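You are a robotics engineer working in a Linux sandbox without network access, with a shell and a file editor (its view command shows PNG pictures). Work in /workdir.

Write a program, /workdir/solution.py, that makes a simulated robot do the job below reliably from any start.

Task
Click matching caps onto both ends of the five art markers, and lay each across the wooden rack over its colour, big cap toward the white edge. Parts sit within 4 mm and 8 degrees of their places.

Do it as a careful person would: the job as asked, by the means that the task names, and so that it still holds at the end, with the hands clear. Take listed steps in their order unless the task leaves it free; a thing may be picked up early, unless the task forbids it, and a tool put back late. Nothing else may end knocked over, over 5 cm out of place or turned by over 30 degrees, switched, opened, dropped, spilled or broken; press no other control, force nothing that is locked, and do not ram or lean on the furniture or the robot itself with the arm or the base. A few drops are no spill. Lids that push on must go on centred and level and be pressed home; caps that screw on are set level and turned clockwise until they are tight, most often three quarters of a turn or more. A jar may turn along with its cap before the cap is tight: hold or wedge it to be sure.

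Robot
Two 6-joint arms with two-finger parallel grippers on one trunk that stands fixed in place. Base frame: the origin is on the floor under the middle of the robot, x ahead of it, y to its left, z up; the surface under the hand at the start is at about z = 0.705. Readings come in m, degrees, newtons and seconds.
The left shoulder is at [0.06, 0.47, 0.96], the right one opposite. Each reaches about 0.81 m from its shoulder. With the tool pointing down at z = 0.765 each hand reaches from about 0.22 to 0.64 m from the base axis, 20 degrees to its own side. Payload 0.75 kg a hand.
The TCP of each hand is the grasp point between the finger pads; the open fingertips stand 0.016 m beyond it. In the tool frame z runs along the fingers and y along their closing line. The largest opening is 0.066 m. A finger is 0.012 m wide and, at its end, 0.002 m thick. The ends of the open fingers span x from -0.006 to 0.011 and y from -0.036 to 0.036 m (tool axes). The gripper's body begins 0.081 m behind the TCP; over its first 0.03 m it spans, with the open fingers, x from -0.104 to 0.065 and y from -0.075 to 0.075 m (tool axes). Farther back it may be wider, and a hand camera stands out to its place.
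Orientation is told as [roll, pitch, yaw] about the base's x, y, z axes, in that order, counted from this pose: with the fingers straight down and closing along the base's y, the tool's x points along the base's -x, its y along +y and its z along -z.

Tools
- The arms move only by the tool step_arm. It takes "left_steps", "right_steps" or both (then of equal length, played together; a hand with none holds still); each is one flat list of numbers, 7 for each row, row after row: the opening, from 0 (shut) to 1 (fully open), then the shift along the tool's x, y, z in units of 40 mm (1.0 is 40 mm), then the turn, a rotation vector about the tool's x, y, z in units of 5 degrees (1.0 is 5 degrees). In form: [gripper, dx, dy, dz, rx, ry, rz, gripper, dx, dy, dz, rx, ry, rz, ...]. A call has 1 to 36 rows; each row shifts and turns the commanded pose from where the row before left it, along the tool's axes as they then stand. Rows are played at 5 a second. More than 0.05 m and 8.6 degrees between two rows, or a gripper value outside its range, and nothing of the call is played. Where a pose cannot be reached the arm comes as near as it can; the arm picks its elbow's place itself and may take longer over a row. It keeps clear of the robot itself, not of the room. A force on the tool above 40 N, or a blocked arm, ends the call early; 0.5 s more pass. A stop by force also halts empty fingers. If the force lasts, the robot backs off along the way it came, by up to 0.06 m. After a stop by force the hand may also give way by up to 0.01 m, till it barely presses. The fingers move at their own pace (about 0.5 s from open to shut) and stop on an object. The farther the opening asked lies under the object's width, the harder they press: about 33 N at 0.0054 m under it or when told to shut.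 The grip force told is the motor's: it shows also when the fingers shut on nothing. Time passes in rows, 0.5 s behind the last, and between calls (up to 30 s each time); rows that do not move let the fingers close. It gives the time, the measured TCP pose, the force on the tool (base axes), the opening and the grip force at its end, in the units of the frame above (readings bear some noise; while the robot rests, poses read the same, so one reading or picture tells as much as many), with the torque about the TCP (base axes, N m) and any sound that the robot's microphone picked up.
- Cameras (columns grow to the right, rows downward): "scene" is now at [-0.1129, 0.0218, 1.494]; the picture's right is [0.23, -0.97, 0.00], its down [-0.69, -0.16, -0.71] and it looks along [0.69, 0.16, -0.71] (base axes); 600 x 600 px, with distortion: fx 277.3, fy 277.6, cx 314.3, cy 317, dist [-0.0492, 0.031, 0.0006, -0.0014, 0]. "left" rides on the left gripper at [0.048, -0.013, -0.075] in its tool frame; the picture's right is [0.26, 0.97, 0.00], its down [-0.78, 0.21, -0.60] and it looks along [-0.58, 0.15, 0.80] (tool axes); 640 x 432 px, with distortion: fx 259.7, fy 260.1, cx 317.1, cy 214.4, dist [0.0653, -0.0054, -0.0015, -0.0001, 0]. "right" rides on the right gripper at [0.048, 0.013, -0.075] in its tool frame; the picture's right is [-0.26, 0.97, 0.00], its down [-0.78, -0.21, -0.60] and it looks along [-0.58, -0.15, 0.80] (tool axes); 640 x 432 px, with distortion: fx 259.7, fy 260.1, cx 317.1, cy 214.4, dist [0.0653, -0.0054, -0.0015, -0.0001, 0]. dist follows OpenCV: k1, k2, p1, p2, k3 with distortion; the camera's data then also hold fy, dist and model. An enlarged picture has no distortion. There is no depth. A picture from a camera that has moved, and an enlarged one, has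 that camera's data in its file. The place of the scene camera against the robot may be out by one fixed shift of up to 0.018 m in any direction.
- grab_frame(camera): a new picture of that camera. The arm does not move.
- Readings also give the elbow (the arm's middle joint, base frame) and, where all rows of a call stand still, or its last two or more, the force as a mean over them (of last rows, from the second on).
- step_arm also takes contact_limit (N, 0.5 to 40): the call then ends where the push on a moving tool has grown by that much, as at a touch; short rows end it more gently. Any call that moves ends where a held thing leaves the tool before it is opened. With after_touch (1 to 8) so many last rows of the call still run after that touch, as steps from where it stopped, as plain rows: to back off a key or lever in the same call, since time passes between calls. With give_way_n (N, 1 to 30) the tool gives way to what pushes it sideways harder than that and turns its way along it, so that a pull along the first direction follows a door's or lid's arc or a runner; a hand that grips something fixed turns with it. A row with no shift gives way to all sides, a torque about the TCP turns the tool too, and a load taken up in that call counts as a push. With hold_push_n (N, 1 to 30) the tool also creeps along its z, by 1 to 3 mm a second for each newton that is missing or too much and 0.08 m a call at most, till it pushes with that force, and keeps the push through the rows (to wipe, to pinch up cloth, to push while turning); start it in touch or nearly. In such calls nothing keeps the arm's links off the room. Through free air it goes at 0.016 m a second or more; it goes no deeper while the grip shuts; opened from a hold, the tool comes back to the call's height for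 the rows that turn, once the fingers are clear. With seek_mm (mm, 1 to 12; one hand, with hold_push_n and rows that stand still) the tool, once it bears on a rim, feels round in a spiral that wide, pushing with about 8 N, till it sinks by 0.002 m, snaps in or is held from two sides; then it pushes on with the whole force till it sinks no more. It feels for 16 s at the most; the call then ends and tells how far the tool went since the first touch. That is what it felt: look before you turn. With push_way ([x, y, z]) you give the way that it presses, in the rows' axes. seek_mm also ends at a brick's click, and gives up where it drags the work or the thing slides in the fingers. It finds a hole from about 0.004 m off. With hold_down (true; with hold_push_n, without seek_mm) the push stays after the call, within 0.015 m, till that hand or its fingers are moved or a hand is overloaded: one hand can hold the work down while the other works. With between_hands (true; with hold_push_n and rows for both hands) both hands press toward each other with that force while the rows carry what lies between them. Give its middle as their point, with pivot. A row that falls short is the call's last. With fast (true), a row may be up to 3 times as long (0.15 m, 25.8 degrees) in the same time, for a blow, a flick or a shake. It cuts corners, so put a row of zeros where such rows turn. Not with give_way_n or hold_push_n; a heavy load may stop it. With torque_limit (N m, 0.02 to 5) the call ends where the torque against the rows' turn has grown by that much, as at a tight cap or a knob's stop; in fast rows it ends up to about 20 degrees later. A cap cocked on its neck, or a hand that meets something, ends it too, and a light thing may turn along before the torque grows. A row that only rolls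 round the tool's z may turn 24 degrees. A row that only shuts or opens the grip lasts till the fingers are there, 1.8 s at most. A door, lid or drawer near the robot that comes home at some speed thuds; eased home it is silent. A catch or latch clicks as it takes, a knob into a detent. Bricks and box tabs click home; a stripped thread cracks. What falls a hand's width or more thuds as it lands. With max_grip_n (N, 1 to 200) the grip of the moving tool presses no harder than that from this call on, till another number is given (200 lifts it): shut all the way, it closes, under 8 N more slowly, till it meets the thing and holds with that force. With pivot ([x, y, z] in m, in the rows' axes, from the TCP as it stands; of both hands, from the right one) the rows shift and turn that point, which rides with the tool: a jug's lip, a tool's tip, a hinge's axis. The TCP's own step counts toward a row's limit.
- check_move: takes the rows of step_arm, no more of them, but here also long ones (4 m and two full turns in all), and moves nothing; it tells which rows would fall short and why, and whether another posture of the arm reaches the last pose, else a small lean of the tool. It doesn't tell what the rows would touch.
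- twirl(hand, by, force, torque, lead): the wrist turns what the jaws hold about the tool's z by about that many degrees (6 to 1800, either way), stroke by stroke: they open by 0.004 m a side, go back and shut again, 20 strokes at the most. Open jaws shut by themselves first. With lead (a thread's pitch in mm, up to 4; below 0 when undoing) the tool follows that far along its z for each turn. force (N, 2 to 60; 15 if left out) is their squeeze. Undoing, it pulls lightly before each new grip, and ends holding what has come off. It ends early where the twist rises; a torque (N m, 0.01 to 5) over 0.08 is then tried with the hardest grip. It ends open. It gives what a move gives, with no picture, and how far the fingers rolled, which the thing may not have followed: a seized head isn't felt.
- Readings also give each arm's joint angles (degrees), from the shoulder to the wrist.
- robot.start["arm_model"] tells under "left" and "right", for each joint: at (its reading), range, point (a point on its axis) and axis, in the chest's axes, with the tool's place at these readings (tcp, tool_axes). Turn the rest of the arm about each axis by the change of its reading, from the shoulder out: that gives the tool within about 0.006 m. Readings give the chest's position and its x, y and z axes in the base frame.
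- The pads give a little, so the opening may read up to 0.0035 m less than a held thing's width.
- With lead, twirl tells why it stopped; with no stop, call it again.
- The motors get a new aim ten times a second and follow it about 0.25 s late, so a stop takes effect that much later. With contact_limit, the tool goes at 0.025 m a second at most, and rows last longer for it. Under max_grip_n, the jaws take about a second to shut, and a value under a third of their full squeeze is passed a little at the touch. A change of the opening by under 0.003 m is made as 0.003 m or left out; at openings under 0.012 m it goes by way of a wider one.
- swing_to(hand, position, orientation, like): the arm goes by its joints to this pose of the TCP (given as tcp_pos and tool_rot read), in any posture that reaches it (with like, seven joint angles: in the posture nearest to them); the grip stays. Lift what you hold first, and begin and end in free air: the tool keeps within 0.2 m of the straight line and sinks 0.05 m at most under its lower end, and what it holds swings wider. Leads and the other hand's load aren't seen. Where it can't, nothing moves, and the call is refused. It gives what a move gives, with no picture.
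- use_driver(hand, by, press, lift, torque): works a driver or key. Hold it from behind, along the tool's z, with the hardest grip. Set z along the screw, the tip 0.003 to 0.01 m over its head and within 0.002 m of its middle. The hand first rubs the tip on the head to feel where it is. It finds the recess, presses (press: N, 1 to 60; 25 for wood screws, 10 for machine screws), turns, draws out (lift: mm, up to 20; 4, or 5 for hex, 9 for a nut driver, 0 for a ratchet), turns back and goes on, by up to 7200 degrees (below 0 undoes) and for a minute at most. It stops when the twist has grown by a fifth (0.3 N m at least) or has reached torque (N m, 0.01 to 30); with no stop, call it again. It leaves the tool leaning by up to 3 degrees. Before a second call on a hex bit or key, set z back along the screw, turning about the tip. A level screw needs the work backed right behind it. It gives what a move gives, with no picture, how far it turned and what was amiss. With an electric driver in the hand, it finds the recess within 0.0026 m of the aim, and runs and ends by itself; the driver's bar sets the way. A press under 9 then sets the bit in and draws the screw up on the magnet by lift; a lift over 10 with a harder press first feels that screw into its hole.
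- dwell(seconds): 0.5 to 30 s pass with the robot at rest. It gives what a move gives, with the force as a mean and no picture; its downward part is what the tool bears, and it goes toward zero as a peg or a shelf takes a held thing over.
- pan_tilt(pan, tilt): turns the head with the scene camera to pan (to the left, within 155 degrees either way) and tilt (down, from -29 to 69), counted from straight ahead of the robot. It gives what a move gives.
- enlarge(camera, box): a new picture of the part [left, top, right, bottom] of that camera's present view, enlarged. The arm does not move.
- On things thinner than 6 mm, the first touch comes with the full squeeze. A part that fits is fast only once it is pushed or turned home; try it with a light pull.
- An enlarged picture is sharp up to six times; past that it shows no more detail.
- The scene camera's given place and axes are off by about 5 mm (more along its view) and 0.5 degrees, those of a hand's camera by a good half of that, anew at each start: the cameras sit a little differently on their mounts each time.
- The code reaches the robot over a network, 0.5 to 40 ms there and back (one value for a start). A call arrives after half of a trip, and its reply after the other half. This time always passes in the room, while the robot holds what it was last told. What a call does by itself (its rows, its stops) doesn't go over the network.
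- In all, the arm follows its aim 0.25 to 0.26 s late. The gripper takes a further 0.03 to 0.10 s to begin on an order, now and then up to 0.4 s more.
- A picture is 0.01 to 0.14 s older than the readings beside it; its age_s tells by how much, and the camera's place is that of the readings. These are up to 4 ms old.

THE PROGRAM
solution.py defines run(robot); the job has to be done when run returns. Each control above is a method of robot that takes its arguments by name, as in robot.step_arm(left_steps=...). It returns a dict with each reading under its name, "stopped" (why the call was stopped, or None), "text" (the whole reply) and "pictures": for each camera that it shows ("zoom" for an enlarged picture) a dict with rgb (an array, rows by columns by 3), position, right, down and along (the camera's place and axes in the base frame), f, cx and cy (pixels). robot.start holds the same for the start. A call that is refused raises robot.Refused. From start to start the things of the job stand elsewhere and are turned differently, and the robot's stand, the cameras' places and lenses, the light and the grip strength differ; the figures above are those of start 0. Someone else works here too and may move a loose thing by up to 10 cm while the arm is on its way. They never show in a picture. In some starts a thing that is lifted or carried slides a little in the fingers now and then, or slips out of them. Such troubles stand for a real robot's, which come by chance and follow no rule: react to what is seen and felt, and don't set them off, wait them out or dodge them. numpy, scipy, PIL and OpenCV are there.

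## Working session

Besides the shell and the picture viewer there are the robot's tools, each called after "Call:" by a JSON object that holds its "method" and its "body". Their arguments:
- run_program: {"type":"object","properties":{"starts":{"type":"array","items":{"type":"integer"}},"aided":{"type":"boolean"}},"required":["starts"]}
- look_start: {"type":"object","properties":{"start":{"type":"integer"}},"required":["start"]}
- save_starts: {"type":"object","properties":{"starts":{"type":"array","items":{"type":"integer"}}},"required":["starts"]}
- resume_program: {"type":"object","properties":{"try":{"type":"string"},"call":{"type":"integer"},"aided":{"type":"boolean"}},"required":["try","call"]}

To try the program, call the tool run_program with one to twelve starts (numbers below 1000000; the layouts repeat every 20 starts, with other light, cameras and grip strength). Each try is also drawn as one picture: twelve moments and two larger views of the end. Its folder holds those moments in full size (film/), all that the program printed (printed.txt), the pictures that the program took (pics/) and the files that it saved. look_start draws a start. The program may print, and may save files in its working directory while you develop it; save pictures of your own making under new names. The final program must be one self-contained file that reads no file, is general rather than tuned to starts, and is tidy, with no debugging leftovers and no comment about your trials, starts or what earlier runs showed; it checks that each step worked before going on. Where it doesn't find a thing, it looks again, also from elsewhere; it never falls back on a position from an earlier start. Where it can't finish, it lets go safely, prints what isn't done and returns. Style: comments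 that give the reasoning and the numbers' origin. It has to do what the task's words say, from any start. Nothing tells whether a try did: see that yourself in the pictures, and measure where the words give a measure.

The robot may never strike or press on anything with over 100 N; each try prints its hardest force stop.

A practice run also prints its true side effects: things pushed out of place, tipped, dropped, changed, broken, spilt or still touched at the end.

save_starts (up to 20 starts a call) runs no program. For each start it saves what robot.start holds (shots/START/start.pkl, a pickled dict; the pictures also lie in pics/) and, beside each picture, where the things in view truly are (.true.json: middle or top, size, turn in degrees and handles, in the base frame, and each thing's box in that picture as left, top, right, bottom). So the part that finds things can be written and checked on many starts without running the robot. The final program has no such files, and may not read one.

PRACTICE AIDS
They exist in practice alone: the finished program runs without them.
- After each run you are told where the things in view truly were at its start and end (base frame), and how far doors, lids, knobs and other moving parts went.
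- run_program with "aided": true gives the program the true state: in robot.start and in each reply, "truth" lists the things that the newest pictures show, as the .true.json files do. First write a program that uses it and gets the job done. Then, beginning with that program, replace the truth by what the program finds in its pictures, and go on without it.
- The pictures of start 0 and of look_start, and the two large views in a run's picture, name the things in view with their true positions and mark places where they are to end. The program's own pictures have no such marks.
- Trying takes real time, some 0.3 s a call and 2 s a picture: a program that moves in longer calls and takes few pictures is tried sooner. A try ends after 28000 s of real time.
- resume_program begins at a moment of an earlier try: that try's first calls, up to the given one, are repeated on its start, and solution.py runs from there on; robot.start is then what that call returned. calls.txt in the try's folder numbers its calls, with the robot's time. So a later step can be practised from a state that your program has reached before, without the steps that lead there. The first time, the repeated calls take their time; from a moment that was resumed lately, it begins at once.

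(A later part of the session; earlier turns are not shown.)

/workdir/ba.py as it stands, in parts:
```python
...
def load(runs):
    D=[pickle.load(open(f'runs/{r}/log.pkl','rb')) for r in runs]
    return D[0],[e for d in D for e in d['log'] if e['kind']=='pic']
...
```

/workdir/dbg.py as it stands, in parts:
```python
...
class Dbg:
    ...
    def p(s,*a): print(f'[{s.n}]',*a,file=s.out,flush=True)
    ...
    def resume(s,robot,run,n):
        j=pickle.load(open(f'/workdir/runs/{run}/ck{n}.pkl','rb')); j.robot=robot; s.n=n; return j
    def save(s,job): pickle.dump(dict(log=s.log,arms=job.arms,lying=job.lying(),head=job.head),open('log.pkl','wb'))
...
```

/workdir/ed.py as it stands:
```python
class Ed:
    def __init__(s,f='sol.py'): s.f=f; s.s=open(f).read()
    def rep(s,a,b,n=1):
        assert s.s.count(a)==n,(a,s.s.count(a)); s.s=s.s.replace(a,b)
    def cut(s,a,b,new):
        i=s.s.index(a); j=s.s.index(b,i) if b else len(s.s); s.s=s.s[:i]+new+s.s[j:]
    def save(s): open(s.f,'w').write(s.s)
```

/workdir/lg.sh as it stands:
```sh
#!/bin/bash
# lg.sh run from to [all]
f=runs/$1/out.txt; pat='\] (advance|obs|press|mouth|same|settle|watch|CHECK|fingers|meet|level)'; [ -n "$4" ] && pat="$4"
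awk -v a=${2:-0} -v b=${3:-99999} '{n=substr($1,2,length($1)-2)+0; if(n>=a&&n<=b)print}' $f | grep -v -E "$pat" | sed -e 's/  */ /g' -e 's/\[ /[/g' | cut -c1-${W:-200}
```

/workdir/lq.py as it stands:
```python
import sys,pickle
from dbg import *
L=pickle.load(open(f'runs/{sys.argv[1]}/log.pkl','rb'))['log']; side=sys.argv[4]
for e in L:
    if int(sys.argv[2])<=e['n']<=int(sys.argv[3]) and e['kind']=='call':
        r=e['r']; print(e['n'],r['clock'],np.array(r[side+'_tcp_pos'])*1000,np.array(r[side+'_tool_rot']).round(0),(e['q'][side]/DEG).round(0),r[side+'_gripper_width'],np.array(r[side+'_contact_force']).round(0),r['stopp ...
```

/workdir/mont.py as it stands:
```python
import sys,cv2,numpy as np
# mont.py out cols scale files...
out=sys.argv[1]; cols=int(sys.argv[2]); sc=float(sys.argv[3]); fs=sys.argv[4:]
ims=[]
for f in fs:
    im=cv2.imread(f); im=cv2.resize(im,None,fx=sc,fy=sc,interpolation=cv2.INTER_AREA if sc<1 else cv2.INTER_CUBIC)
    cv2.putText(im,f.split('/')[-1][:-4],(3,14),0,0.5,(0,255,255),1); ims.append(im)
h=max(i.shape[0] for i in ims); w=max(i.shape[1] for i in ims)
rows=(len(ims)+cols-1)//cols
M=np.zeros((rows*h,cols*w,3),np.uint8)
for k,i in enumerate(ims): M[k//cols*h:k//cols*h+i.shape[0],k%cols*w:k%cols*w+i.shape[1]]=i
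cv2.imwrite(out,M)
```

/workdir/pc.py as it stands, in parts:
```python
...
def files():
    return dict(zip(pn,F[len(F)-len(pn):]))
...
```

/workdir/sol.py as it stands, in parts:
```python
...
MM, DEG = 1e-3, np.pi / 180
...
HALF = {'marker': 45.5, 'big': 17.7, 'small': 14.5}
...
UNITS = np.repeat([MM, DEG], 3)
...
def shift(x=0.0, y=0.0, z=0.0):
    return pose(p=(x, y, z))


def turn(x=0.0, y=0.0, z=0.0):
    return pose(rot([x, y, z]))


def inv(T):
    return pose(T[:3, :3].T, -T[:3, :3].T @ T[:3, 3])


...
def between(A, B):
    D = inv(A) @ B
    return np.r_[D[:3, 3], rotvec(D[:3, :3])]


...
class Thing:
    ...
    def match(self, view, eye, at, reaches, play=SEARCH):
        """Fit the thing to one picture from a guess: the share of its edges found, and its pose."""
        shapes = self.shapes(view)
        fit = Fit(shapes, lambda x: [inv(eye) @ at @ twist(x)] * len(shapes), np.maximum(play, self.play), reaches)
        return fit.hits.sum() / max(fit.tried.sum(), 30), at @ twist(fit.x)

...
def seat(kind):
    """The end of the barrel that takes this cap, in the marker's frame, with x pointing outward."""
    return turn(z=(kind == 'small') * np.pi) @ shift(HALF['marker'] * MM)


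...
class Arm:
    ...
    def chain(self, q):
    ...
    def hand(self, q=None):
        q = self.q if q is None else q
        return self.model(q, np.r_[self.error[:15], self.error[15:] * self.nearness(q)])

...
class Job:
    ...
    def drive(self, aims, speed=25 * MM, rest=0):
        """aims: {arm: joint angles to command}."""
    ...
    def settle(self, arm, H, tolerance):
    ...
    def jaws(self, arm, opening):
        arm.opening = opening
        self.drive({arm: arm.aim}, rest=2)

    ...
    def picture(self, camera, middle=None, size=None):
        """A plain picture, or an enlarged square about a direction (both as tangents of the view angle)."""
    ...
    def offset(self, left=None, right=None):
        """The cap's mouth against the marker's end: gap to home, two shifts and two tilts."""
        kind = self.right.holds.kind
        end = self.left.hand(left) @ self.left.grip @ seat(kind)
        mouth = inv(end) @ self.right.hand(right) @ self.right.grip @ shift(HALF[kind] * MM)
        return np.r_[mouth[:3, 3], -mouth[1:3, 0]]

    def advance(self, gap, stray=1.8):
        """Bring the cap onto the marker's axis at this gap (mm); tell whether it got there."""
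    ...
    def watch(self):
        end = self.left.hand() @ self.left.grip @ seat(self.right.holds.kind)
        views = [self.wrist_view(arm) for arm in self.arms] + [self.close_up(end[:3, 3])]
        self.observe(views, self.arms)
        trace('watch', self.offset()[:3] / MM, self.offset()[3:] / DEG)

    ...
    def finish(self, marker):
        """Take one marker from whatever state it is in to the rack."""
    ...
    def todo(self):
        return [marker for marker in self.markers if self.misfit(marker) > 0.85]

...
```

View /workdir/m.png

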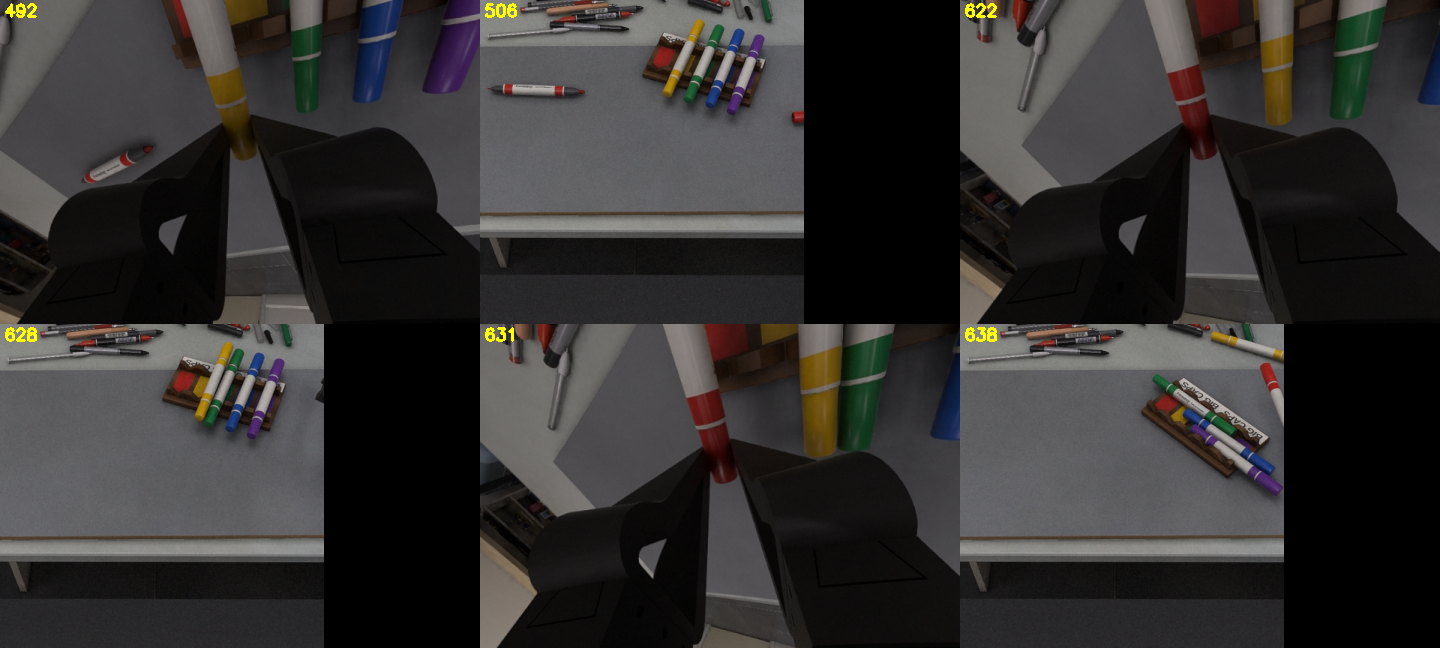

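```bash
cd /workdir; grep -c pull runs/018_*/out.txt | tr '\n' ' '; echo; grep -E "pull|retry" runs/018_*/out.txt | sed 's/  */ /g' | cut -c1-150 | head -20; echo; grep -n -E "plan .*blue|SOUND|PRINT" runs/018_start3/out.txt | tr '\n' ';' | cut -c1-1200; echo; grep -E "plan .*yellow|SOUND|PRINT" runs/018_start12/out.txt | head -12| tr '\n' ';' | cut -c1-1200
```

```text
runs/018_start1/out.txt:0 runs/018_start11/out.txt:0 runs/018_start12/out.txt:2 runs/018_start13/out.txt:0 runs/018_start15/out.txt:0 runs/018_start17/out.txt:0 runs/018_start3/out.txt:1 runs/018_start5/out.txt:0 runs/018_start6/out.txt:0 runs/018_start9/out.txt:0 
runs/018_start12/out.txt:[213] pull [ 0.42 1.66 -4.52]
runs/018_start12/out.txt:[949] pull [-40.13 8.87 -2.04]
runs/018_start13/out.txt:[63] retry [17.13 -0.33 -0.18 0.23 -0.09]
runs/018_start13/out.txt:[91] retry [17.83 -0.92 1.11 -0.03 0.36]
runs/018_start13/out.txt:[115] retry [17.7 -0.48 -0.15 -0.18 -0.42]
runs/018_start3/out.txt:[198] pull [-1.88 2.37 -5.4 ]
runs/018_start6/out.txt:[270] retry [ 4.14 -0.65 -0.53 0.09 0.03]

76:[67] SOUND snap;116:[116] SOUND snap;140:[137] plan blue marker left 0.0 tilt 0 way 1 roll 0;145:[146] plan big blue cap right 0.0 tilt 0 way 1 roll 0;191:[203] plan small blue cap right 0.0 tilt 0 way 1 roll 0;225:[243] SOUND snap;289:[321] SOUND snap;325:[366] SOUND snap;385:[438] SOUND snap;423:[485] SOUND snap;482:[560] SOUND snap;519:[607] SOUND snap;547:[644] PRINT the blue marker is nowhere to be seen: looking again;

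[80] SOUND snap;[129] SOUND snap;[154] plan yellow marker left 1.7 tilt 5 way 1 roll 0;[162] plan small yellow cap right 0.0 tilt 0 way 1 roll 0;[215] SOUND thud;[218] plan big yellow cap right 0.0 tilt 0 way 1 roll 0;[263] SOUND snap;[293] plan yellow marker left 2.7 tilt 5 way 1 roll 15;[335] plan yellow marker left 2.0 tilt 5 way 1 roll 15;[367] plan yellow marker left 1.9 tilt 5 way 1 roll 10;[371] PRINT the yellow marker is not where it was: looking again;[390] plan yellow marker left 1.9 tilt 5 way 1 roll 15;
```

```bash
cd /workdir; ./lg.sh 018_start3 146 200 XXX | cut -c1-210; python3 pc.py 018_start3 m.png 3 0.75 166f 167 168 178f 179 180 >/dev/null; ls runs/018_start3/fits | sed -n '14,30p' | tr '\n' ' '
```

```text
[146] plan big blue cap right 0.0 tilt 0 way 1 roll 0
[150] obs right [0.05 -0.6 -0.23 -0.19 -0.07 0.06] hits 313 480
[150] sight big blue cap 1.0 [0.26 0.08 -0.01 -0. -0.01 -0.22]
[152] settle right 1 [-0.24 0.69 0.25] [0.17 -0.3 0.12]
[155] obs right [0.43 0.12 0.51 -0.01 -0.02 -0.04] <big blue cap> [-0.35 0.01 -1.24 0.99 0.31] r52/76 hits 245 525
[155] meet 0
[157] settle left 0 [-0.64 -0.85 -1.14] [0.18 0.26 -0.15]
[157] settle right 0 [-0.19 -0.08 -3.09] [-0.37 -0.34 -0.16]
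[158] advance 45 [44.3 2.81 0.58] [0.29 0.12]
[159] advance 37 [38.55 2.03 -0.56] [0.08 0.06]
[160] advance 37 [36.57 0.09 -0.58] [-0.2 -0.26]
[163] obs left [0.09 -0.16 -0.39 0.2 -0.13 -0.21] right [-1.08 0.35 -0.51 -0.49 -0.03 -0.19] <blue marker> [-0.18 0.22 0.58 -0.67 0.06] l114/160 r27/32 s140/188 <big blue cap> [-0.38 0.12 0.7 -1.59 0.
[163] watch [38.08 0.52 1.34] [-1.97 0.5 ]
[164] advance 34 [33.96 -1.73 -0.27] [-0.56 0.3 ]
[165] advance 34 [33.64 -0.93 -0.17] [0.07 0.26]
[166] advance 31.0 [31.51 -0.69 0.73] [0.07 -0.03]
[167] advance 28.0 [28.75 0.46 -0.12] [0.08 -0.03]
[168] advance 25.0 [25.71 0.7 0.73] [0.28 0.05]
[171] obs left [0.06 0.31 0.04 -0.01 -0.04 -0.03] right [0.21 0.21 -0.17 -0.11 -0. -0.12] <blue marker> [0.02 -0.01 -0.07 -0.01 0.01] l107/160 r40/58 s132/188 <big blue cap> [0.06 0.02 0.05 -0.58 0.19
[171] watch [25.35 1.03 1.02] [-0.31 -0.01]
[172] advance 24.0 [22.6 0.77 0.51] [0.11 0.42]
[173] advance 20.75 [20.41 -0.12 -0.96] [-0.02 -0.01]
[174] advance 17.5 [16.57 1.82 0.44] [0.33 -0.22]
[175] advance 17.5 [17.57 0.77 1.37] [-0.1 -0.07]
[176] advance 14.25 [15.77 -0.99 0.19] [0.1 0.44]
[177] advance 11.0 [11.7 0.59 0.35] [-0.24 0.07]
[180] obs left [-0.03 0.18 0.04 0.07 0.1 0.03] right [-0.13 -0.28 0. -0.04 0.12 0.13] <blue marker> [-0.05 -0.01 -0.01 -0.01 0. ] l107/160 r53/81 s114/188 <big blue cap> [-0. 0.02 -0.09 0.41 0.03] r33
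[180] watch [11.88 0.54 0.08] [0.34 -0.15]
[181] press 2 [6.32 0.69 0.07] [0.33 -0.56] [-4.5, 4.2, 0.6] [2.2, 0.5, 0.1]
[182] press 4 [1.49 0.84 -0.03] [0.14 -0.79] [-0.5, -1.6, -0.9] [9.2, 6.0, 1.2]
[183] press 6 [1.05 1.33 -0.86] [0.08 -1.29] [-2.8, 0.5, 0.2] [0.4, -3.1, 0.5]
[184] press 8 [0.95 1.09 -0.75] [0.35 -0.72] [-7.1, 2.1, 0.2] [4.2, -0.5, 1.6]
[185] press 10 [0.92 1.54 -1.26] [-0.05 -1.02] [-8.9, -0.6, 1.4] [1.0, -3.8, 1.8]
[186] press 12 [0.84 1.07 -1.1 ] [0.49 -0.7 ] [-14.6, 4.8, 0.2] [1.0, -8.3, 2.3]
[187] press 14 [1.14 1.43 -0.84] [-0.26 -0.83] [-9.4, -1.9, -0.1] [15.0, 1.4, 2.8]
[188] press 16 [1.08 1.11 -0.95] [0.22 -0.87] [-17.3, 3.4, -0.5] [11.3, -2.9, 2.7]
[189] press 18 [0.96 1.37 -1.06] [-0.12 -0.95] [-20.4, 2.4, 0.5] [14.6, -2.1, 2.0]
[190] press 20 [0.53 1.61 -1.44] [-0.19 -1.16] [-23.1, 4.2, 0.2] [21.4, 3.8, 1.0]
[191] press 22 [0.03 1.6 -1.57] [-0.12 -1.09] [-23.4, 3.3, 2.3] [25.9, 4.1, 1.4]
[192] press 24 [-1.7 1.77 -2.71] [-0.18 -1.29] [-24.6, 3.8, 0.3] [26.4, 4.4, 2.0]
[193] press 26 [-5.55 2.63 -4.34] [-0.22 -1.94] [-23.2, -1.1, -0.1] [24.4, 1.6, 2.2]
[194] press 28 [-7.49 2.41 -5.08] [0.2 -2.19] [-29.2, 5.7, -0.4] [18.2, -4.7, 2.7]
[195] press 30 [-11.05 3.53 -5.26] [-0.11 -2.87] [-24.9, -0.5, -1.0] [30.9, 3.3, 2.5]
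[196] press 32 [-14.69 4.02 -5.84] [0.33 -2.86] [-29.3, 0.9, 0.8] [21.6, -5.5, 2.6]
[197] press 34 [-17.15 5. -6.33] [0.23 -3.31] [-23.7, -4.8, -1.8] [23.4, -4.4, 3.4]
[198] pull [-1.88 2.37 -5.4 ]
049_2.jpg 057.jpg 057_1.jpg 057_2.jpg 075.jpg 081.jpg 090.jpg 090_1.jpg 090_2.jpg 098.jpg 098_1.jpg 098_2.jpg 106.jpg 106_1.jpg 106_2.jpg 124.jpg 140.jpg [ WARN:0@0.035] global loadsave.cpp:275 findDecoder imread_('runs/018_start3/fits/178.jpg'): can't open/read file: check file path/integrity
Traceback (most recent call last):
  File "/workdir/pc.py", line 15, in <module>
    s=sc*432/im.shape[0]; im=cv2.resize(im,None,fx=s,fy=s,interpolation=cv2.INTER_AREA if s<1 else cv2.INTER_CUBIC); cv2.putText(im,str(n),(4,16),0,.55,(0,255,255),2); ims.append(im)
             ^^^^^^^^
AttributeError: 'NoneType' object has no attribute 'shape'
```

```bash
cd /workdir; cat > ps.py <<'EOF'
import sys,re,glob,pickle,numpy as np
for f in sorted(glob.glob(f'runs/{sys.argv[1]}_*/out.txt')):
    o=[];cur=[];name=''
    def flush(snap):
        global cur
        if cur:
            base=[c[1] for c in cur if 8<=c[0]<=12]; b=np.mean(base) if base else cur[-1][1]
            pre=cur[-1]
            o.append(f"{name}:{pre[0]}{'' if snap else 'X'}({pre[1]:.1f})")
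        cur=[]
    snap=False
    for l in open(f):
        m=re.match(r'\[(\d+)\] plan (\w+) (\w+) cap',l)
        if m: name=m[2][0].upper()+m[3][0]
        if 'SOUND' in l and 'snap' in l: snap=True; continue
        m=re.match(r'\[(\d+)\] press (\d+) \[\s*(\S+)',l)
        if m: cur.append((int(m[2]),float(m[3])))
        elif cur: flush(snap); snap=False
    L=pickle.load(open(f.replace('out.txt','log.pkl'),'rb'))['log']
    g=[(e['r']['left_grip_force'],e['r']['right_grip_force']) for e in L if e['kind']=='call' and 10e-3<e['r']['left_gripper_width']<16e-3 and 10e-3<e['r']['right_gripper_width']<17e-3]
    print(f.split('/')[1][4:],np.median(g,0),' '.join(o))
EOF
python3 ps.py 018; ./lg.sh 018_start12 196 215 XXX | cut -c1-110; ./lg.sh 018_start3 199 222 XXX | grep -E "obs" | cut -c1-330
```

```text
start1 [28. 28.] Sp:20(-0.5) Sp:24(-0.3) Sb:16(-0.4) Sb:22(-0.8) Sg:16(-0.8) Sg:20(-0.4) Sy:24(-2.1) Sy:20(-0.8) Sr:18(-1.2) Sr:20(-1.4)
start11 [28. 28.] Br:26(-2.4) Br:22(-1.9) By:22(-0.8) By:18(-1.9) Sg:24(-2.3) Sg:22(-0.5) Bb:18(-0.1) Bb:18(-1.0) Sp:20(-1.2) Bp:18(-0.8)
start12 [29. 29.] Br:20(-1.4) Br:20(-1.0) Sy:34X(-14.8) By:20(-0.9) Bg:16(-0.6) Bg:20(-0.7) Bb:16(-0.5) Bb:34X(-22.2) Bp:16(-0.5) Bp:22(-1.5)
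start13 [31. 31.] Br:20(0.5) Br:24(0.2) Sy:16(-0.9) By:24(-1.2) Bb:26(-2.5) Bb:20(-1.1) Bp:22(-1.0) Bp:20(-0.4)
start15 [32. 32.] Sp:18(-0.9) Sp:22(-1.0) Sb:20(-0.4) Sb:20(-0.1) Sy:24(0.1) Sy:18(-1.6) Sr:20(-0.1) Sr:16(0.8)
start17 [33. 33.] Sp:22(-1.1) Sp:20(-0.7) Sb:16(-1.0) Sb:24(-0.5) Sg:22(-0.9) Sg:20(-1.1) Sy:24(-1.8) Sy:18(-0.8) Sr:18(-1.5) Sr:22(-1.3)
start3 [31. 31.] Sp:20(-1.0) Sp:20(-1.2) Bb:34X(-17.1) Sb:20(-0.6) Sg:18(-0.2) Sg:16(0.3) Sy:18(0.8) Sy:18(-1.3) Sr:20(-0.6) Sr:18(-1.8)
start5 [30. 30.] Sr:20(0.2) Sr:18X(-1.4) Sg:18(-0.3) Sg:16(-0.1) Bb:18(-0.9) Bb:20(-1.4) Bp:20(1.6) Bp:20(0.3)
start6 [33. 33.] Sp:20(-0.6) Sp:18(-0.8) Sb:18(-0.7) Sb:10X(4.4) Sb:12(0.3) Sg:18(-0.6) Sg:20(0.3) Sy:22(-1.2) Sy:20(-0.8) Sr:22(-1.9) Sr:14(-1.0)
start9 [33. 33.] Sp:22(-0.9) Sp:18(-0.2) Sb:16(-0.4) Sb:18(0.3) Sy:20(-1.3) Sy:16(-0.6) Sr:20(-2.0) Sr:24(-1.1)
[196] press 2 [2.1 -0.26 -0.05] [-0.35 -0.15] [-3.8, 2.5, 0.6] [-5.9, -4.7, 0.2]
[197] press 4 [0.85 -0.07 -0.08] [-0.43 -0.23] [-7.1, 5.0, 2.2] [8.9, 5.1, -0.6]
[198] press 6 [0.84 0.12 0.14] [-0.46 -0.23] [-7.6, 2.4, 2.0] [9.0, 3.6, 0.6]
[199] press 8 [0.93 -0.08 0. ] [-0.01 -0.07] [-12.6, 4.6, 0.5] [11.7, 3.7, -1.0]
[200] press 10 [0.59 0.52 0.25] [-0.93 -0.59] [-5.6, -1.6, 0.7] [17.0, 4.9, -0.2]
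[201] press 12 [0.58 0.5 0.07] [-0.79 -0.45] [-11.1, -0.6, 0.0] [17.7, 6.2, 0.5]
[202] press 14 [0.78 0.1 -0.7 ] [-0.62 -0.59] [-17.4, 3.1, 0.5] [8.5, -3.3, -0.8]
[203] press 16 [0.66 0.73 -0.71] [-0.71 -0.52] [-15.3, 2.0, 2.5] [19.0, 3.0, -0.1]
[204] press 18 [0.33 1.44 -1.05] [-0.99 -0.82] [-20.8, 2.6, 2.0] [15.7, -0.3, 1.0]
[205] press 20 [0.35 1.36 -1.13] [-0.78 -0.44] [-24.0, 3.3, 2.8] [24.5, 4.1, -0.1]
[206] press 22 [-0.69 1.52 -1.06] [-0.94 -0.31] [-25.1, 2.8, 4.4] [23.9, 3.5, -0.6]
[207] press 24 [-6.41 1.92 -2.59] [-0.83 -0.8 ] [-27.8, 5.9, 2.6] [19.2, 0.1, 0.8]
[208] press 26 [-7.96 2.38 -2.83] [-0.73 -1.13] [-33.2, 8.1, 2.3] [24.3, 1.2, -0.4]
[209] press 28 [-9.16 2.79 -3.43] [-0.79 -1.34] [-28.6, 4.1, 1.8] [28.3, 3.9, 1.0]
[210] press 30 [-10.69 3.08 -3.68] [-1.02 -1.57] [-30.7, 4.1, 2.2] [35.0, 6.3, 1.3]
[211] press 32 [-11.79 2.51 -2.94] [-0.61 -1.55] [-31.4, 4.5, 1.0] [31.4, 3.9, 1.5]
[212] press 34 [-14.77 3.47 -4.42] [-0.64 -2.32] [-27.3, -2.2, -0.4] [25.2, -3.5, 2.9]
[213] pull [0.42 1.66 -4.52]
[215] SOUND thud
[206] obs right [0.13 0.15 0.87 0.11 -0.17 0.06] hits 331 885
[211] obs right [0.09 0.04 -0.1 -0.01 -0.02 -0.02] <small blue cap> [0.04 0.17 -0.59 0.99 -0.03] r40/63 hits 257 899
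[218] obs left [-0.27 -0.47 -0.49 0.06 0.17 -0.17] right [-0.79 0.14 0.41 -0.75 0.18 -0.23] <blue marker> [-2.34 -0.22 0.52 -5.91 0.12] l78/151 r37/48 s86/198 <small blue cap> [-0.34 -0.02 0.51 -0.62 
```

```bash
cd /workdir; cat > ps.py <<'EOF'
import sys,re,glob,pickle,numpy as np
np.set_printoptions(precision=1,suppress=True,linewidth=200)
def presses(tag):
    for f in sorted(glob.glob(f'runs/{tag}_*/out.txt')):
        cur=[];name='';snap=False
        for l in open(f):
            if 'SOUND' in l and 'snap' in l: snap=True; continue
            m=re.match(r'\[(\d+)\] press (.*)',l)
            if m: cur.append([int(m[1])]+[float(x) for x in re.findall(r'-?\d+\.?\d*(?:e-?\d+)?',m[2])])
            elif cur: yield f.split('/')[1][4:],name,snap,np.array(cur); cur=[];snap=False
            m=re.match(r'\[(\d+)\] plan (\w+) (\w+) cap',l)
            if m: name=m[2][0].upper()+m[3][0]
if __name__=='__main__':
    P=list(presses(sys.argv[1])); rows=[]; by={}
    for st,name,snap,A in P:
        by.setdefault(st,[]).append(f"{name}{A[-1,1]:.0f}{'' if snap else 'X'}/{np.mean((A[-2:,10]-A[-2:,7])/2):.0f}")
        if len(A)>=8: rows.append(np.r_[A[-1,1] if snap else 28,name[0]=='B',A[7,2:7],A[7,2:7]-A[2,2:7],(A[5:8,10]-A[5:8,7]).mean()/2])
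    for k,v in by.items(): print(k,' '.join(v))
    R=np.array(rows); print('mean',R.mean(0)); print('sd  ',R.std(0)); print('corr',np.corrcoef(R.T)[0].round(2).tolist())
    print('corr lat',np.corrcoef(R[:,0],np.hypot(R[:,3],R[:,4]))[0,1],np.corrcoef(R[:,0],np.hypot(R[:,8],R[:,9]))[0,1],np.corrcoef(R[:,0],np.hypot(R[:,5],R[:,6]))[0,1])
EOF
python3 ps.py 018; python3 ps.py 017 | head -1
```

```text
start1 Bp20/19 Sp24/24 Bb16/16 Sb22/22 Bg16/12 Sg20/21 By24/24 Sy20/19 Br18/16 Sr20/24
start11 Sr26/25 Br22/24 Sy22/24 By18/18 Bg24/21 Sg22/24 Sb18/17 Bb18/18 Sp20/23 Bp18/18
start12 Sr20/20 Br20/21 Sy34X/29 By20/13 Sg16/16 Bg20/23 Sb16/16 Bb34X/28 Sp16/17 Bp22/24
start13 Sr20/22 Br24/25 Sy16/16 By24/25 Sb26/26 Bb20/21 Sp22/25 Bp20/21
start15 Bp18/23 Sp22/27 Bb20/16 Sb20/21 By24/21 Sy18/17 Br20/21 Sr16/18
start17 Bp22/24 Sp20/23 Bb16/17 Sb24/28 Bg22/23 Sg20/22 By24/23 Sy18/20 Br18/14 Sr22/24
start3 Bp20/20 Sp20/23 Bb34X/24 Sb20/20 Bg18/14 Sg16/16 By18/19 Sy18/19 Br20/20 Sr18/19
start5 Br20/19 Sr18X/19 Bg18/19 Sg16/18 Sb18/17 Bb20/20 Sp20/23 Bp20/21
start6 Bp20/23 Sp18/16 Bb18/21 Sb10X/13 Sb12/11 Bg18/21 Sg20/24 By22/23 Sy20/21 Br22/25 Sr14/14
start9 Bp22/25 Sp18/20 Bb16/20 Sb18/20 By20/23 Sy16/21 Br20/18 Sr24/27
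mean [20.2  0.5  0.4  0.7 -1.  -0.2 -0.5 -0.6  0.5 -0.8 -0.2 -0.2 15.8]
sd   [3.  0.5 0.8 0.7 0.8 1.  0.4 0.6 0.5 0.5 0.3 0.3 2.1]
corr [1.0, 0.05, 0.23, -0.07, 0.01, 0.08, -0.03, 0.4, -0.06, 0.1, 0.12, 0.2, -0.07]
corr lat -0.02883325924551696 -0.12654099120206788 0.04868207067294671
start0 Bp18/16 Sp22/28 Bb16/18 Sb22/23 Bg22/19 Sg14/18 By12/13 Sy20/23 Br20/18 Sr14/15
```

```bash
cd /workdir; cp sol.py old/sol_018.py; cat >> dbg.py <<'EOF'

import glob
class Replay:
    """Feeds the logged replies of a run up to call N, then goes on with the live robot (if any)."""
    def __init__(s,robot,run,n0,N):
        s.live,s.n,s.N=robot,n0,N
        s.log={e['n']:e for e in pickle.load(open(f'/workdir/runs/{run}/log.pkl','rb'))['log']}
        pn=[n for n,e in s.log.items() if e['kind']=='pic']
        F=[f for f in sorted(glob.glob(f'/workdir/runs/{run}/pics/*.png'),key=lambda f:int(f.split('/')[-1].split('_')[0])) if not f.split('/')[-1].startswith('000')]
        s.files=dict(zip(pn,F[len(F)-len(pn):])); s.Refused=robot.Refused if robot else KeyError
    def __getattr__(s,name):
        def f(**k):
            s.n+=1
            if s.n>s.N:
                if s.live is None: raise StopIteration
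                return getattr(s.live,name)(**k)
            e=s.log[s.n]
            assert (e['kind']=='pic')==(name in('enlarge','grab_frame')),(s.n,name)
            if e['kind']=='call': return e['r']
            return {'pictures':{'x':{**e['pic'],'rgb':cv2.imread(s.files[s.n])[...,::-1].copy()}},'truth':e['truth']}
        return f
def replay(d,robot,run,N):
    n0=max(n for n in (int(f.split('/ck')[-1][:-4]) for f in glob.glob(f'/workdir/runs/{run}/ck*.pkl')) if n<=N)
    return d.resume(Replay(robot,run,n0,N),run,n0)
class Done(Exception): pass
EOF
cat > exp1.py <<'EOF'
from dbg import *
def ramp(j,d,top=32,stop_on_snap=True,lo=2):
    kind=j.right.holds.kind
    end=j.left.hand()@j.left.grip@seat(kind); start={a:a.aim.copy() for a in j.arms}; pn={}
    for a in j.arms:
        push=end[:3,0]*a.outward
        pn[a]=a.chain(a.q)[1].T@np.r_[push,np.cross(end[:3,3]-a.hand()[:3,3],push)]/a.STIFFNESS
    j.clicked=False; base=None; o=[]
    try:
      for f in list(range(lo,16,3))+list(range(16,top+1)):
        j.drive({a:start[a]+pn[a]*f for a in j.arms},speed=3*MM,rest=1)
        x=j.offset()[0]/MM; o.append(f"{f}:{x:.1f}/{(j.reply['right_contact_force'][0]-j.reply['left_contact_force'][0])/2:.0f}{'S' if j.reply.get('heard') else ''}")
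        if f>=10 and base is None: base=x
        if (j.clicked and stop_on_snap) or (base is not None and x<base-3.5): break
    except Trouble as t: o.append('STOP')
    d.p('RAMP',' '.join(o))
    j.drive({a:a.q+a.sag for a in j.arms},speed=8*MM,rest=1)
    return j.clicked
def look(j,d,tag):
    g=[a.grip.copy() for a in j.arms]; j.watch()
    d.p('LOOK',tag,'dL',between(g[0],j.left.grip)/UNITS,'dR',between(g[1],j.right.grip)/UNITS,'off',j.offset()/UNITS[:5],'w',j.left.width,j.right.width)
def regrip(j,arm,D,close=True):
    thing=arm.holds; at=arm.hand()@arm.grip; H=arm.hand()@D; arm.holds=None
    j.jaws(arm,24); j.settle(arm,H,(1.5,1.5,1.5)); arm.holds=thing; arm.grip=inv(arm.hand())@at; arm.grip[1,3]=0
    j.jaws(arm,0)
def go(robot,run,N,body):
    d=Dbg(); j=replay(d,robot,run,N); old=Job.press
    def press(self):
        if d.n<N: return old(self)
        body(self,d); raise Done
    Job.press=press
    try:
        j.finish(max(j.todo(),key=j.urgency))
    except Done: pass
    finally: d.save(j)
def body(j,d):
    ramp(j,d); look(j,d,'plain')
    regrip(j,j.right,shift(0.003,0,0.012)); look(j,d,'regripped R')
    s=ramp(j,d); look(j,d,'deep R')
    regrip(j,j.left,shift(0,0,0.012)); look(j,d,'regripped L')
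    s=ramp(j,d,stop_on_snap=False); look(j,d,'deep both')
EOF
cat > solution.py <<'EOF'
import sys; sys.path.insert(0,'/workdir')
from exp1 import *
def run(robot): go(robot,'018_start3',180,body)
EOF
mkdir -p tmp/x; cd tmp/x; python3 -c "
import sys; sys.path.insert(0,'/workdir')
from exp1 import *
go(None,'018_start3',180,lambda j,d:print(j.offset()/UNITS[:5],d.n))"
```

```text
[11.88  0.54  0.08  0.34 -0.15] 180
```

Call:
{"method": "resume_program", "body": {"try": "018_start3", "call": 180, "aided": true}}

```text
start 3: the program ran to its end; ended at 326 s after 60 calls; force stops 0; side effects: art blue is still touched; art blue/cap is still touched; picture: runs/019_start3/film.png
truly, at the start (base frame, m): wooden marker rack middle [0.33, 0.159, 0.726], turned 23.0 degrees; red art marker middle [0.473, 0.365, 0.721], turned 74.0 degrees; yellow art marker middle [0.383, 0.362, 0.721], turned 83.0 degrees; green art marker middle [0.321, 0.347, 0.721], turned 75.0 degrees; blue art marker middle [0.531, 0.35, 0.721], turned 81.0 degrees; purple art marker middle [0.428, 0.341, 0.721], turned 79.0 degrees; big red art marker cap middle [0.417, -0.012, 0.722], turned 79.0 degrees; small red art marker cap middle [0.356, -0.119, 0.721], turned 103.0 degrees; big yellow art marker cap middle [0.311, -0.016, 0.722], turned 69.0 degrees; small yellow art marker cap middle [0.514, -0.125, 0.721], turned 80.0 degrees; big green art marker cap middle [0.52, -0.018, 0.722], turned 82.0 degrees; small green art marker cap middle [0.413, -0.129, 0.721], turned 84.0 degrees; big blue art marker cap middle [0.369, -0.031, 0.722], turned 89.0 degrees; small blue art marker cap middle [0.46, -0.115, 0.721], turned 98.0 degrees; big purple art marker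 cap middle [0.462, -0.027, 0.722], turned 65.0 degrees; small purple art marker cap middle [0.312, -0.125, 0.721], turned 88.0 degrees
truly, at the end (base frame, m): wooden marker rack middle [0.33, 0.158, 0.726], turned 23.0 degrees; red art marker middle [0.473, 0.365, 0.722], turned 3.0 degrees; yellow art marker middle [0.383, 0.362, 0.721], turned 81.0 degrees; green art marker middle [0.321, 0.347, 0.721], turned 73.0 degrees; blue art marker middle [0.4, 0.008, 0.797], turned -89.0 degrees; purple art marker middle [0.362, 0.103, 0.738], turned -69.0 degrees; big red art marker cap middle [0.417, -0.012, 0.723], turned 35.0 degrees; small red art marker cap middle [0.356, -0.119, 0.721], turned 103.0 degrees; big yellow art marker cap middle [0.311, -0.016, 0.723], turned 20.0 degrees; small yellow art marker cap middle [0.514, -0.125, 0.721], turned -26.0 degrees; big green art marker cap middle [0.52, -0.018, 0.723], turned 30.0 degrees; small green art marker cap middle [0.413, -0.129, 0.721], turned -43.0 degrees; big blue art marker cap middle [0.448, 0.01, 0.796], turned 92.0 degrees; small blue art marker cap middle [0.46, -0.115, 0.721], turned 98.0 degrees; big purple art marker cap middle [0.406, 0.121, 0.738], turned 113.0 degrees; small purple art marker cap middle [0.293, 0.073, 0.738], turned -67.0 degrees
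```

```bash
cd /workdir; grep -E "RAMP|LOOK" runs/019_start3/out.txt | sed 's/  */ /g' | cut -c1-330; ls runs/019_start3/pics/*.png | xargs -n1 basename | tr '\n' ' '; python3 mont.py m.png 3 0.7 $(ls runs/019_start3/pics/*.png | grep -v 000_ | sed -n '1,3p;7,9p')
```

```text
[194] RAMP 2:6.3/4 5:1.1/0 8:1.0/8 11:0.9/10 14:0.4/17 16:0.5/12 17:0.6/18 18:0.3/16 19:0.3/23 20:-0.1/20 21:-0.1/26 22:-1.0/20 23:-1.9/22 24:-3.0/25
[198] LOOK plain dL [-0.69 0.01 -0.13 -0. 2.83 0.62] dR [-0.71 -0.14 1.4 -0.04 2.94 0.18] off [-1.57 0.63 0.06 -4.02 1.01] w 13.7 15.5
[204] LOOK regripped R dL [-0.04 -0.01 -0.08 -0. -0.56 -0.07] dR [ 0.07 -0.26 0.41 -0. -1.45 0.23] off [-2.18 -0.11 0.16 -2.6 0.78] w 13.7 12.200000000000001
[216] RAMP 2:-4.9/-0 5:-5.0/1 8:-5.3/10 11:-5.5/5 14:-5.5/15 16:-6.3/18 17:-6.3/17 18:-6.8/17 19:-7.1/22 20:-7.6/19 21:-7.9/24 22:-13.3/17S
[220] LOOK deep R dL [-0.82 0.02 -0.19 0.03 1.41 -0.26] dR [ 0.23 -0.19 3.26 0. -0.76 -0. ] off [-13.92 0.35 -0.03 -1.64 0.78] w 13.7 11.2
[227] LOOK regripped L dL [-0.16 -0.13 -0.95 0.05 -0.31 -0.78] dR [ 0.11 -0.04 0.57 0.02 -1.74 -0.28] off [-13.94 -0.46 0.24 0.27 0.11] w 10.8 11.2
[236] RAMP 2:-14.0/7 5:-14.0/13 8:-14.2/15 11:-14.2/17 14:-14.3/18 16:-15.7/19 17:-15.9/20 18:-16.7/21 19:-18.2/20
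[240] LOOK deep both dL [ 0.16 -0.02 0.04 -0.02 0.13 0.26] dR [ 0. 0.01 1.47 -0. 0.09 -0.02] off [-18.08 0.38 0.29 0.37 0.35] w 10.8 10.399999999999999
209_zoom.png 226_left.png 227_right.png 228_zoom.png 233_left.png 234_right.png 235_zoom.png 250_left.png 251_right.png 252_zoom.png 257_left.png 258_right.png 259_zoom.png 271_left.png 272_right.png 273_zoom.png 
```

View /workdir/m.png

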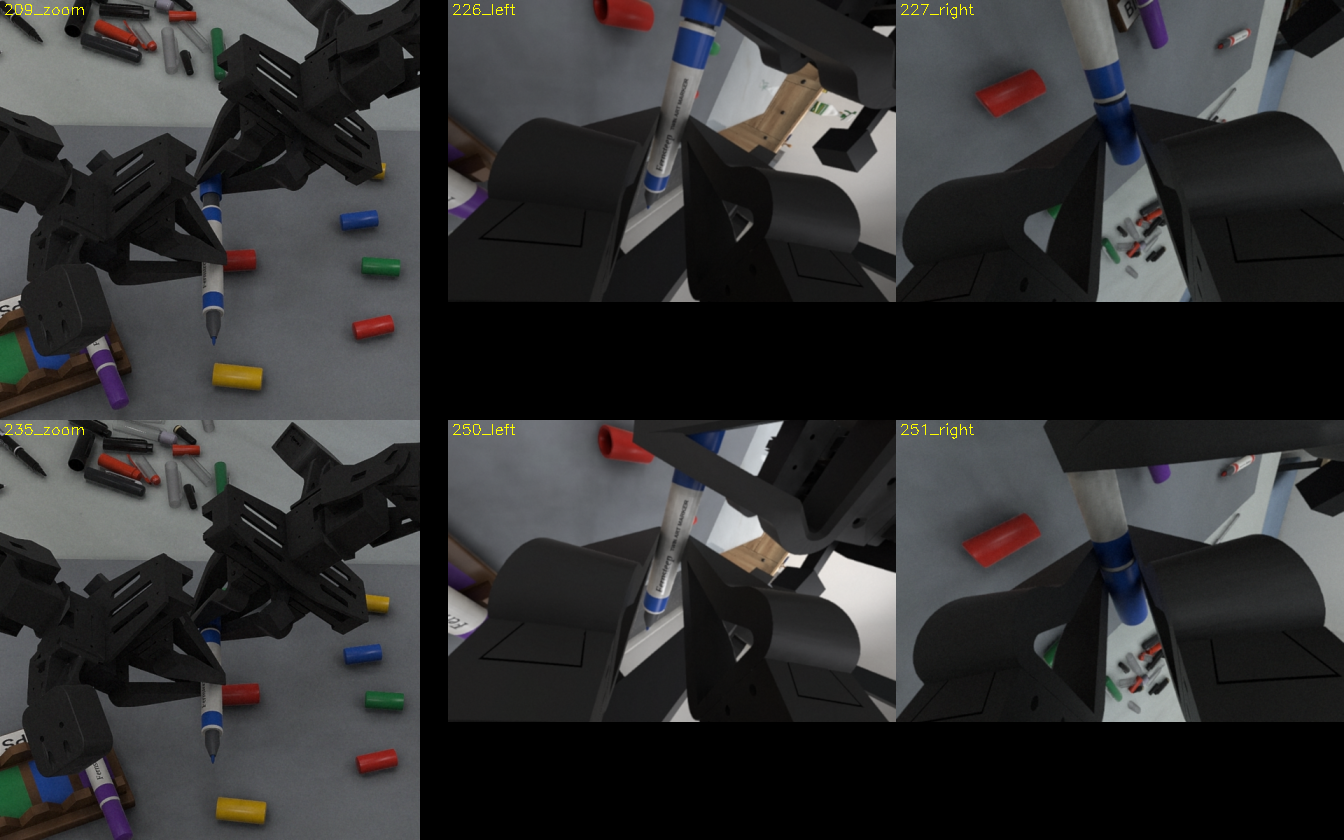

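```bash
cd /workdir; cat >> exp1.py <<'EOF'

def poke(j,d,tilt=28):
    R=j.right; cap=R.holds; at=R.hand()@R.grip; R.holds=None
    # cap pose in the hand: end face centre on the leading tip edge
    g=shift(-2.45*MM,0,15.5*MM)@turn(y=tilt*DEG)@turn(y=np.pi)@shift(HALF[cap.kind]*MM)
    if g[2,0]<0: g=shift(-2.45*MM,0,15.5*MM)@turn(y=-tilt*DEG)@turn(y=np.pi)@shift(HALF[cap.kind]*MM)
    d.p('poke grip',g[:3,0],R.grip[:3,0],g[:3,2],R.grip[:3,2])
    j.jaws(R,26)
    j.settle(R,at@shift(-0.012)@inv(g),(2,2,2)); j.jaws(R,0)
    R.grip=g; R.holds=cap; R.width=20
    rd=Arm.read
    def read(self,r):
        rd(self,r)
        if self.side=='right': self.width=max(self.width,20)
    Arm.read=read
    j.advance(6,1); j.advance(3,1)
def body2(j,d):
    for k in range(2):
        s=ramp(j,d); look(j,d,'plain')
        if s: break
        x=j.offset()[0]
        j.right.grip=j.right.grip@shift(x-0.9*MM)
        regrip(j,j.right,shift(0.9*MM-x+0.002,0,0)); look(j,d,'regripped R')
    j.right.grip=j.right.grip@shift(j.offset()[0]-0.5*MM)
    poke(j,d); j.picture('scene',(0,0.05),0.36)
    ramp(j,d,top=34,stop_on_snap=False); j.picture('scene',(0,0.05),0.36); j.picture('left'); j.picture('right')
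EOF
cat > solution.py <<'EOF'
import sys; sys.path.insert(0,'/workdir')
from exp1 import *
def run(robot): go(robot,'018_start12',195,body2)
EOF
cd tmp/x; python3 -c "
import sys; sys.path.insert(0,'/workdir')
from exp1 import *
go(None,'018_start12',195,lambda j,d:print(j.offset()/UNITS[:5],d.n,j.right.grip,j.left.grip))"
```

```text
[10.43 -0.35 -0.19 -0.   -0.22] 195 [[ 1.    0.   -0.04  0.  ]
 [ 0.   -1.   -0.    0.  ]
 [-0.04 -0.   -1.    0.01]
 [ 0.    0.    0.    1.  ]] [[ 1.   -0.    0.08  0.  ]
 [-0.   -1.   -0.    0.  ]
 [ 0.08  0.   -1.    0.01]
 [ 0.    0.    0.    1.  ]]
```

```bash
cd /workdir; python3 - <<'EOF'
from ed import Ed
e=Ed('exp1.py')
e.cut("    g=shift(-2.45","    d.p('poke grip'","    g=shift(7.45*MM,0,15.5*MM)@turn(y=-tilt*DEG)@turn(x=np.pi)@shift(HALF[cap.kind]*MM)\n")
e.rep("shift(0.9*MM-x+0.002,0,0)","shift(x-0.9*MM,0,0)")
e.rep("tilt=28","tilt=24")
e.save()
EOF
python3 -c "
from dbg import *
print(turn(y=-24*DEG)@turn(x=np.pi))"
```

```text
[[ 0.91 -0.    0.41  0.  ]
 [ 0.   -1.   -0.    0.  ]
 [ 0.41  0.   -0.91  0.  ]
 [ 0.    0.    0.    1.  ]]
```

Call:
{"method": "resume_program", "body": {"try": "018_start12", "call": 195, "aided": true}}

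```text
start 12: the program crashed; ended at 346 s after 38 calls; force stops 0; side effects: art yellow is still touched; picture: runs/020_start12/film.png
truly, at the start (base frame, m): wooden marker rack middle [0.498, 0.065, 0.726], turned -125.0 degrees; red art marker middle [0.422, 0.245, 0.721], turned 105.0 degrees; yellow art marker middle [0.331, 0.24, 0.721], turned 114.0 degrees; green art marker middle [0.27, 0.225, 0.721], turned 106.0 degrees; blue art marker middle [0.479, 0.23, 0.721], turned 112.0 degrees; purple art marker middle [0.377, 0.22, 0.721], turned 110.0 degrees; big red art marker cap middle [0.37, -0.133, 0.722], turned 116.0 degrees; small red art marker cap middle [0.31, -0.241, 0.721], turned 107.0 degrees; big yellow art marker cap middle [0.264, -0.138, 0.722], turned 106.0 degrees; small yellow art marker cap middle [0.468, -0.245, 0.721], turned 84.0 degrees; big green art marker cap middle [0.473, -0.138, 0.722], turned 119.0 degrees; small green art marker cap middle [0.367, -0.25, 0.721], turned 88.0 degrees; big blue art marker cap middle [0.322, -0.152, 0.722], turned 124.0 degrees; small blue art marker cap middle [0.413, -0.235, 0.721], turned 102.0 degrees; big purple art marker cap middle [0.415, -0.148, 0.722], turned 102.0 degrees; small purple art marker cap middle [0.266, -0.247, 0.721], turned 92.0 degrees
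truly, at the end (base frame, m): wooden marker rack middle [0.498, 0.065, 0.726], turned -124.0 degrees; red art marker middle [0.546, 0.021, 0.738], turned 146.0 degrees; yellow art marker middle [0.375, 0.005, 0.792], turned -88.0 degrees; green art marker middle [0.27, 0.225, 0.721], turned 112.0 degrees; blue art marker middle [0.479, 0.23, 0.721], turned 117.0 degrees; purple art marker middle [0.377, 0.22, 0.721], turned 115.0 degrees; big red art marker cap middle [0.518, -0.018, 0.738], turned -34.0 degrees; small red art marker cap middle [0.588, 0.083, 0.738], turned -35.0 degrees; big yellow art marker cap middle [0.264, -0.138, 0.722], turned 113.0 degrees; small yellow art marker cap middle [0.449, 0.01, 0.79], turned 95.0 degrees; big green art marker cap middle [0.473, -0.138, 0.722], turned 124.0 degrees; small green art marker cap middle [0.367, -0.25, 0.721], turned 88.0 degrees; big blue art marker cap middle [0.322, -0.152, 0.722], turned 129.0 degrees; small blue art marker cap middle [0.413, -0.235, 0.721], turned -44.0 degrees; big purple art marker cap middle [0.415, -0.148, 0.722], turned 110.0 degrees; small purple art marker cap middle [0.266, -0.247, 0.721], turned 92.0 degrees
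out of reach
Traceback (most recent call last):
  File "solution.py", line 3, in run
    def run(robot): go(robot,'018_start12',195,body2)
                    ~~^^^^^^^^^^^^^^^^^^^^^^^^^^^^^^^
  File "/workdir/exp1.py", line 33, in go
    j.finish(max(j.todo(),key=j.urgency))
    ~~~~~~~~^^^^^^^^^^^^^^^^^^^^^^^^^^^^^
  File "/workdir/sol.py", line 1165, in finish
    raise Trouble(f'one hand has lost the {marker}')
sol.Trouble: one hand has lost the yellow marker
```

```bash
cd /workdir; grep -E "RAMP|LOOK|poke" runs/020_start12/out.txt | sed 's/  */ /g' | cut -c1-330; python3 lq.py 020_start12 226 240 right; python3 lq.py 020_start12 226 226 left
```

```text
[208] RAMP 2:3.5/-2 5:0.8/4 8:0.7/11 11:0.6/13 14:0.6/16 16:0.7/22 17:0.3/20 18:0.3/19 19:0.3/25 20:0.1/26 21:-0.4/26 22:-1.8/24 23:-3.2/24
[212] LOOK plain dL [ 0.59 0.03 -0.07 -0.04 -2.32 0.5 ] dR [-0.7 -0.07 0.42 0. -0.45 0.06] off [-1.71 0.24 -0.03 -1.24 1.7 ] w 13.6 13.0
[218] LOOK regripped R dL [ 0.52 -0.03 -0.09 0.01 0.37 -0.22] dR [-0.38 0.01 -0.38 0.03 -2.65 0.19] off [2.91 0.04 0.05 1.27 1.58] w 13.6 13.1
[228] RAMP 2:1.1/3 5:1.0/7 8:1.0/12 11:0.9/10 14:0.8/23 16:0.6/16 17:0.4/16 18:0.0/26 19:0.0/22 20:-1.5/23S
[232] LOOK plain dL [ 0.62 0.02 -0.12 -0.03 -0.66 0.45] dR [-1.11 -0.03 0.07 -0. -0.11 -0.03] off [-0.11 0.1 0.08 -0.46 0.89] w 13.6 13.1
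[232] poke grip [0.91 0. 0.41] [ 0.99 0. -0.11] [ 0.41 -0. -0.91] [-0.11 -0. -0.99]
226 339.9 [443.5   4.2 795.7] [44. -0. -1.] [41. 48. 77. 60. 37. -2.] 0.0131 [28.  7. -0.] None 
227 340.8 [443.3   4.1 795.5] [44. -0. -1.] [41. 48. 77. 60. 37. -2.] 0.0131 [21.  2.  0.] None 
228 341.7 [442.8   4.6 795.9] [44.  0. -1.] [41. 48. 77. 60. 37. -2.] 0.0131 [29.  7. -0.] None snap
229 343.6 [442.7   4.7 796. ] [44.  0. -1.] [41. 48. 77. 60. 37. -2.] 0.0131 [-2. -1.  1.] None 
233 345.7 [442.9   4.1 795.5] [44.  0. -1.] [41. 48. 77. 59. 37. -2.] 0.0261 [-3. -3.  1.] None 
226 339.9 [384.   12.5 790.3] [-46.   1.  -0.] [ 44.  42.  94.  74.  34. -17.] 0.0136 [-24.   4.   3.] None 
```

```bash
cd /workdir; cat >> exp1.py <<'EOF'

def ramp2(j,d,bias,sign=1,dither=0):
    kind=j.right.holds.kind
    end=j.left.hand()@j.left.grip@seat(kind); start={a:a.aim.copy() for a in j.arms}
    def dq(a,F):
        push=end[:3,:3]@F*a.outward
        return a.chain(a.q)[1].T@np.r_[push,np.cross(end[:3,3]-a.hand()[:3,3],push)]/a.STIFFNESS
    j.clicked=False; base=None; o=[]; o0=None
    for k,f in enumerate([2,4,7,10]+list(range(11,30)) if sign>0 else range(2,30,2)):
        F=np.array([sign,*bias])*f
        if dither and f>=10:
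            for w in ((1,0),(0,1),(-1,0),(0,-1)):
                if not j.clicked: j.drive({a:start[a]+dq(a,F+dither*np.array([0,*w])) for a in j.arms},speed=8*MM)
        if not j.clicked: j.drive({a:start[a]+dq(a,F) for a in j.arms},speed=3*MM,rest=1)
        off=j.offset()/UNITS[:5]; x=off[0]
        if sign<0:
            if x>4: break
            continue
        if f==7: base=x; o0=off
        if j.clicked or (base is not None and x<base-2.2): break
        last=off
    if sign>0: d.p('RAMP',bias,dither,'F',f,'snap',j.clicked,'at7',o0,'drift',last-o0)
    else: d.p('PULL',f,round(x,1),j.reply.get('heard'))
    j.drive({a:a.q+a.sag for a in j.arms},speed=8*MM,rest=1)
    return j.clicked
def body3(j,d):
    b=0.2
    for bias,di in [((0,0),0),((b,0),0),((-b,0),0),((0,b),0),((0,-b),0),((0,0),3),((0,0),0),((b,0),0),((-b,0),0),((0,b),0),((0,-b),0),((0,0),3)]:
        ramp2(j,d,bias,dither=di); ramp2(j,d,(0,0),-1); j.watch(); j.advance(10); j.watch()
        d.p('GRIP',j.left.grip[:3,3]/MM,j.left.grip[2,0]/DEG,j.right.grip[:3,3]/MM,j.right.grip[2,0]/DEG)
        j.advance(9,0.8)
EOF
cat > solution.py <<'EOF'
import sys; sys.path.insert(0,'/workdir')
from exp1 import *
def run(robot): go(robot,'018_start12',195,body3)
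EOF
```

```text
(no output)
```

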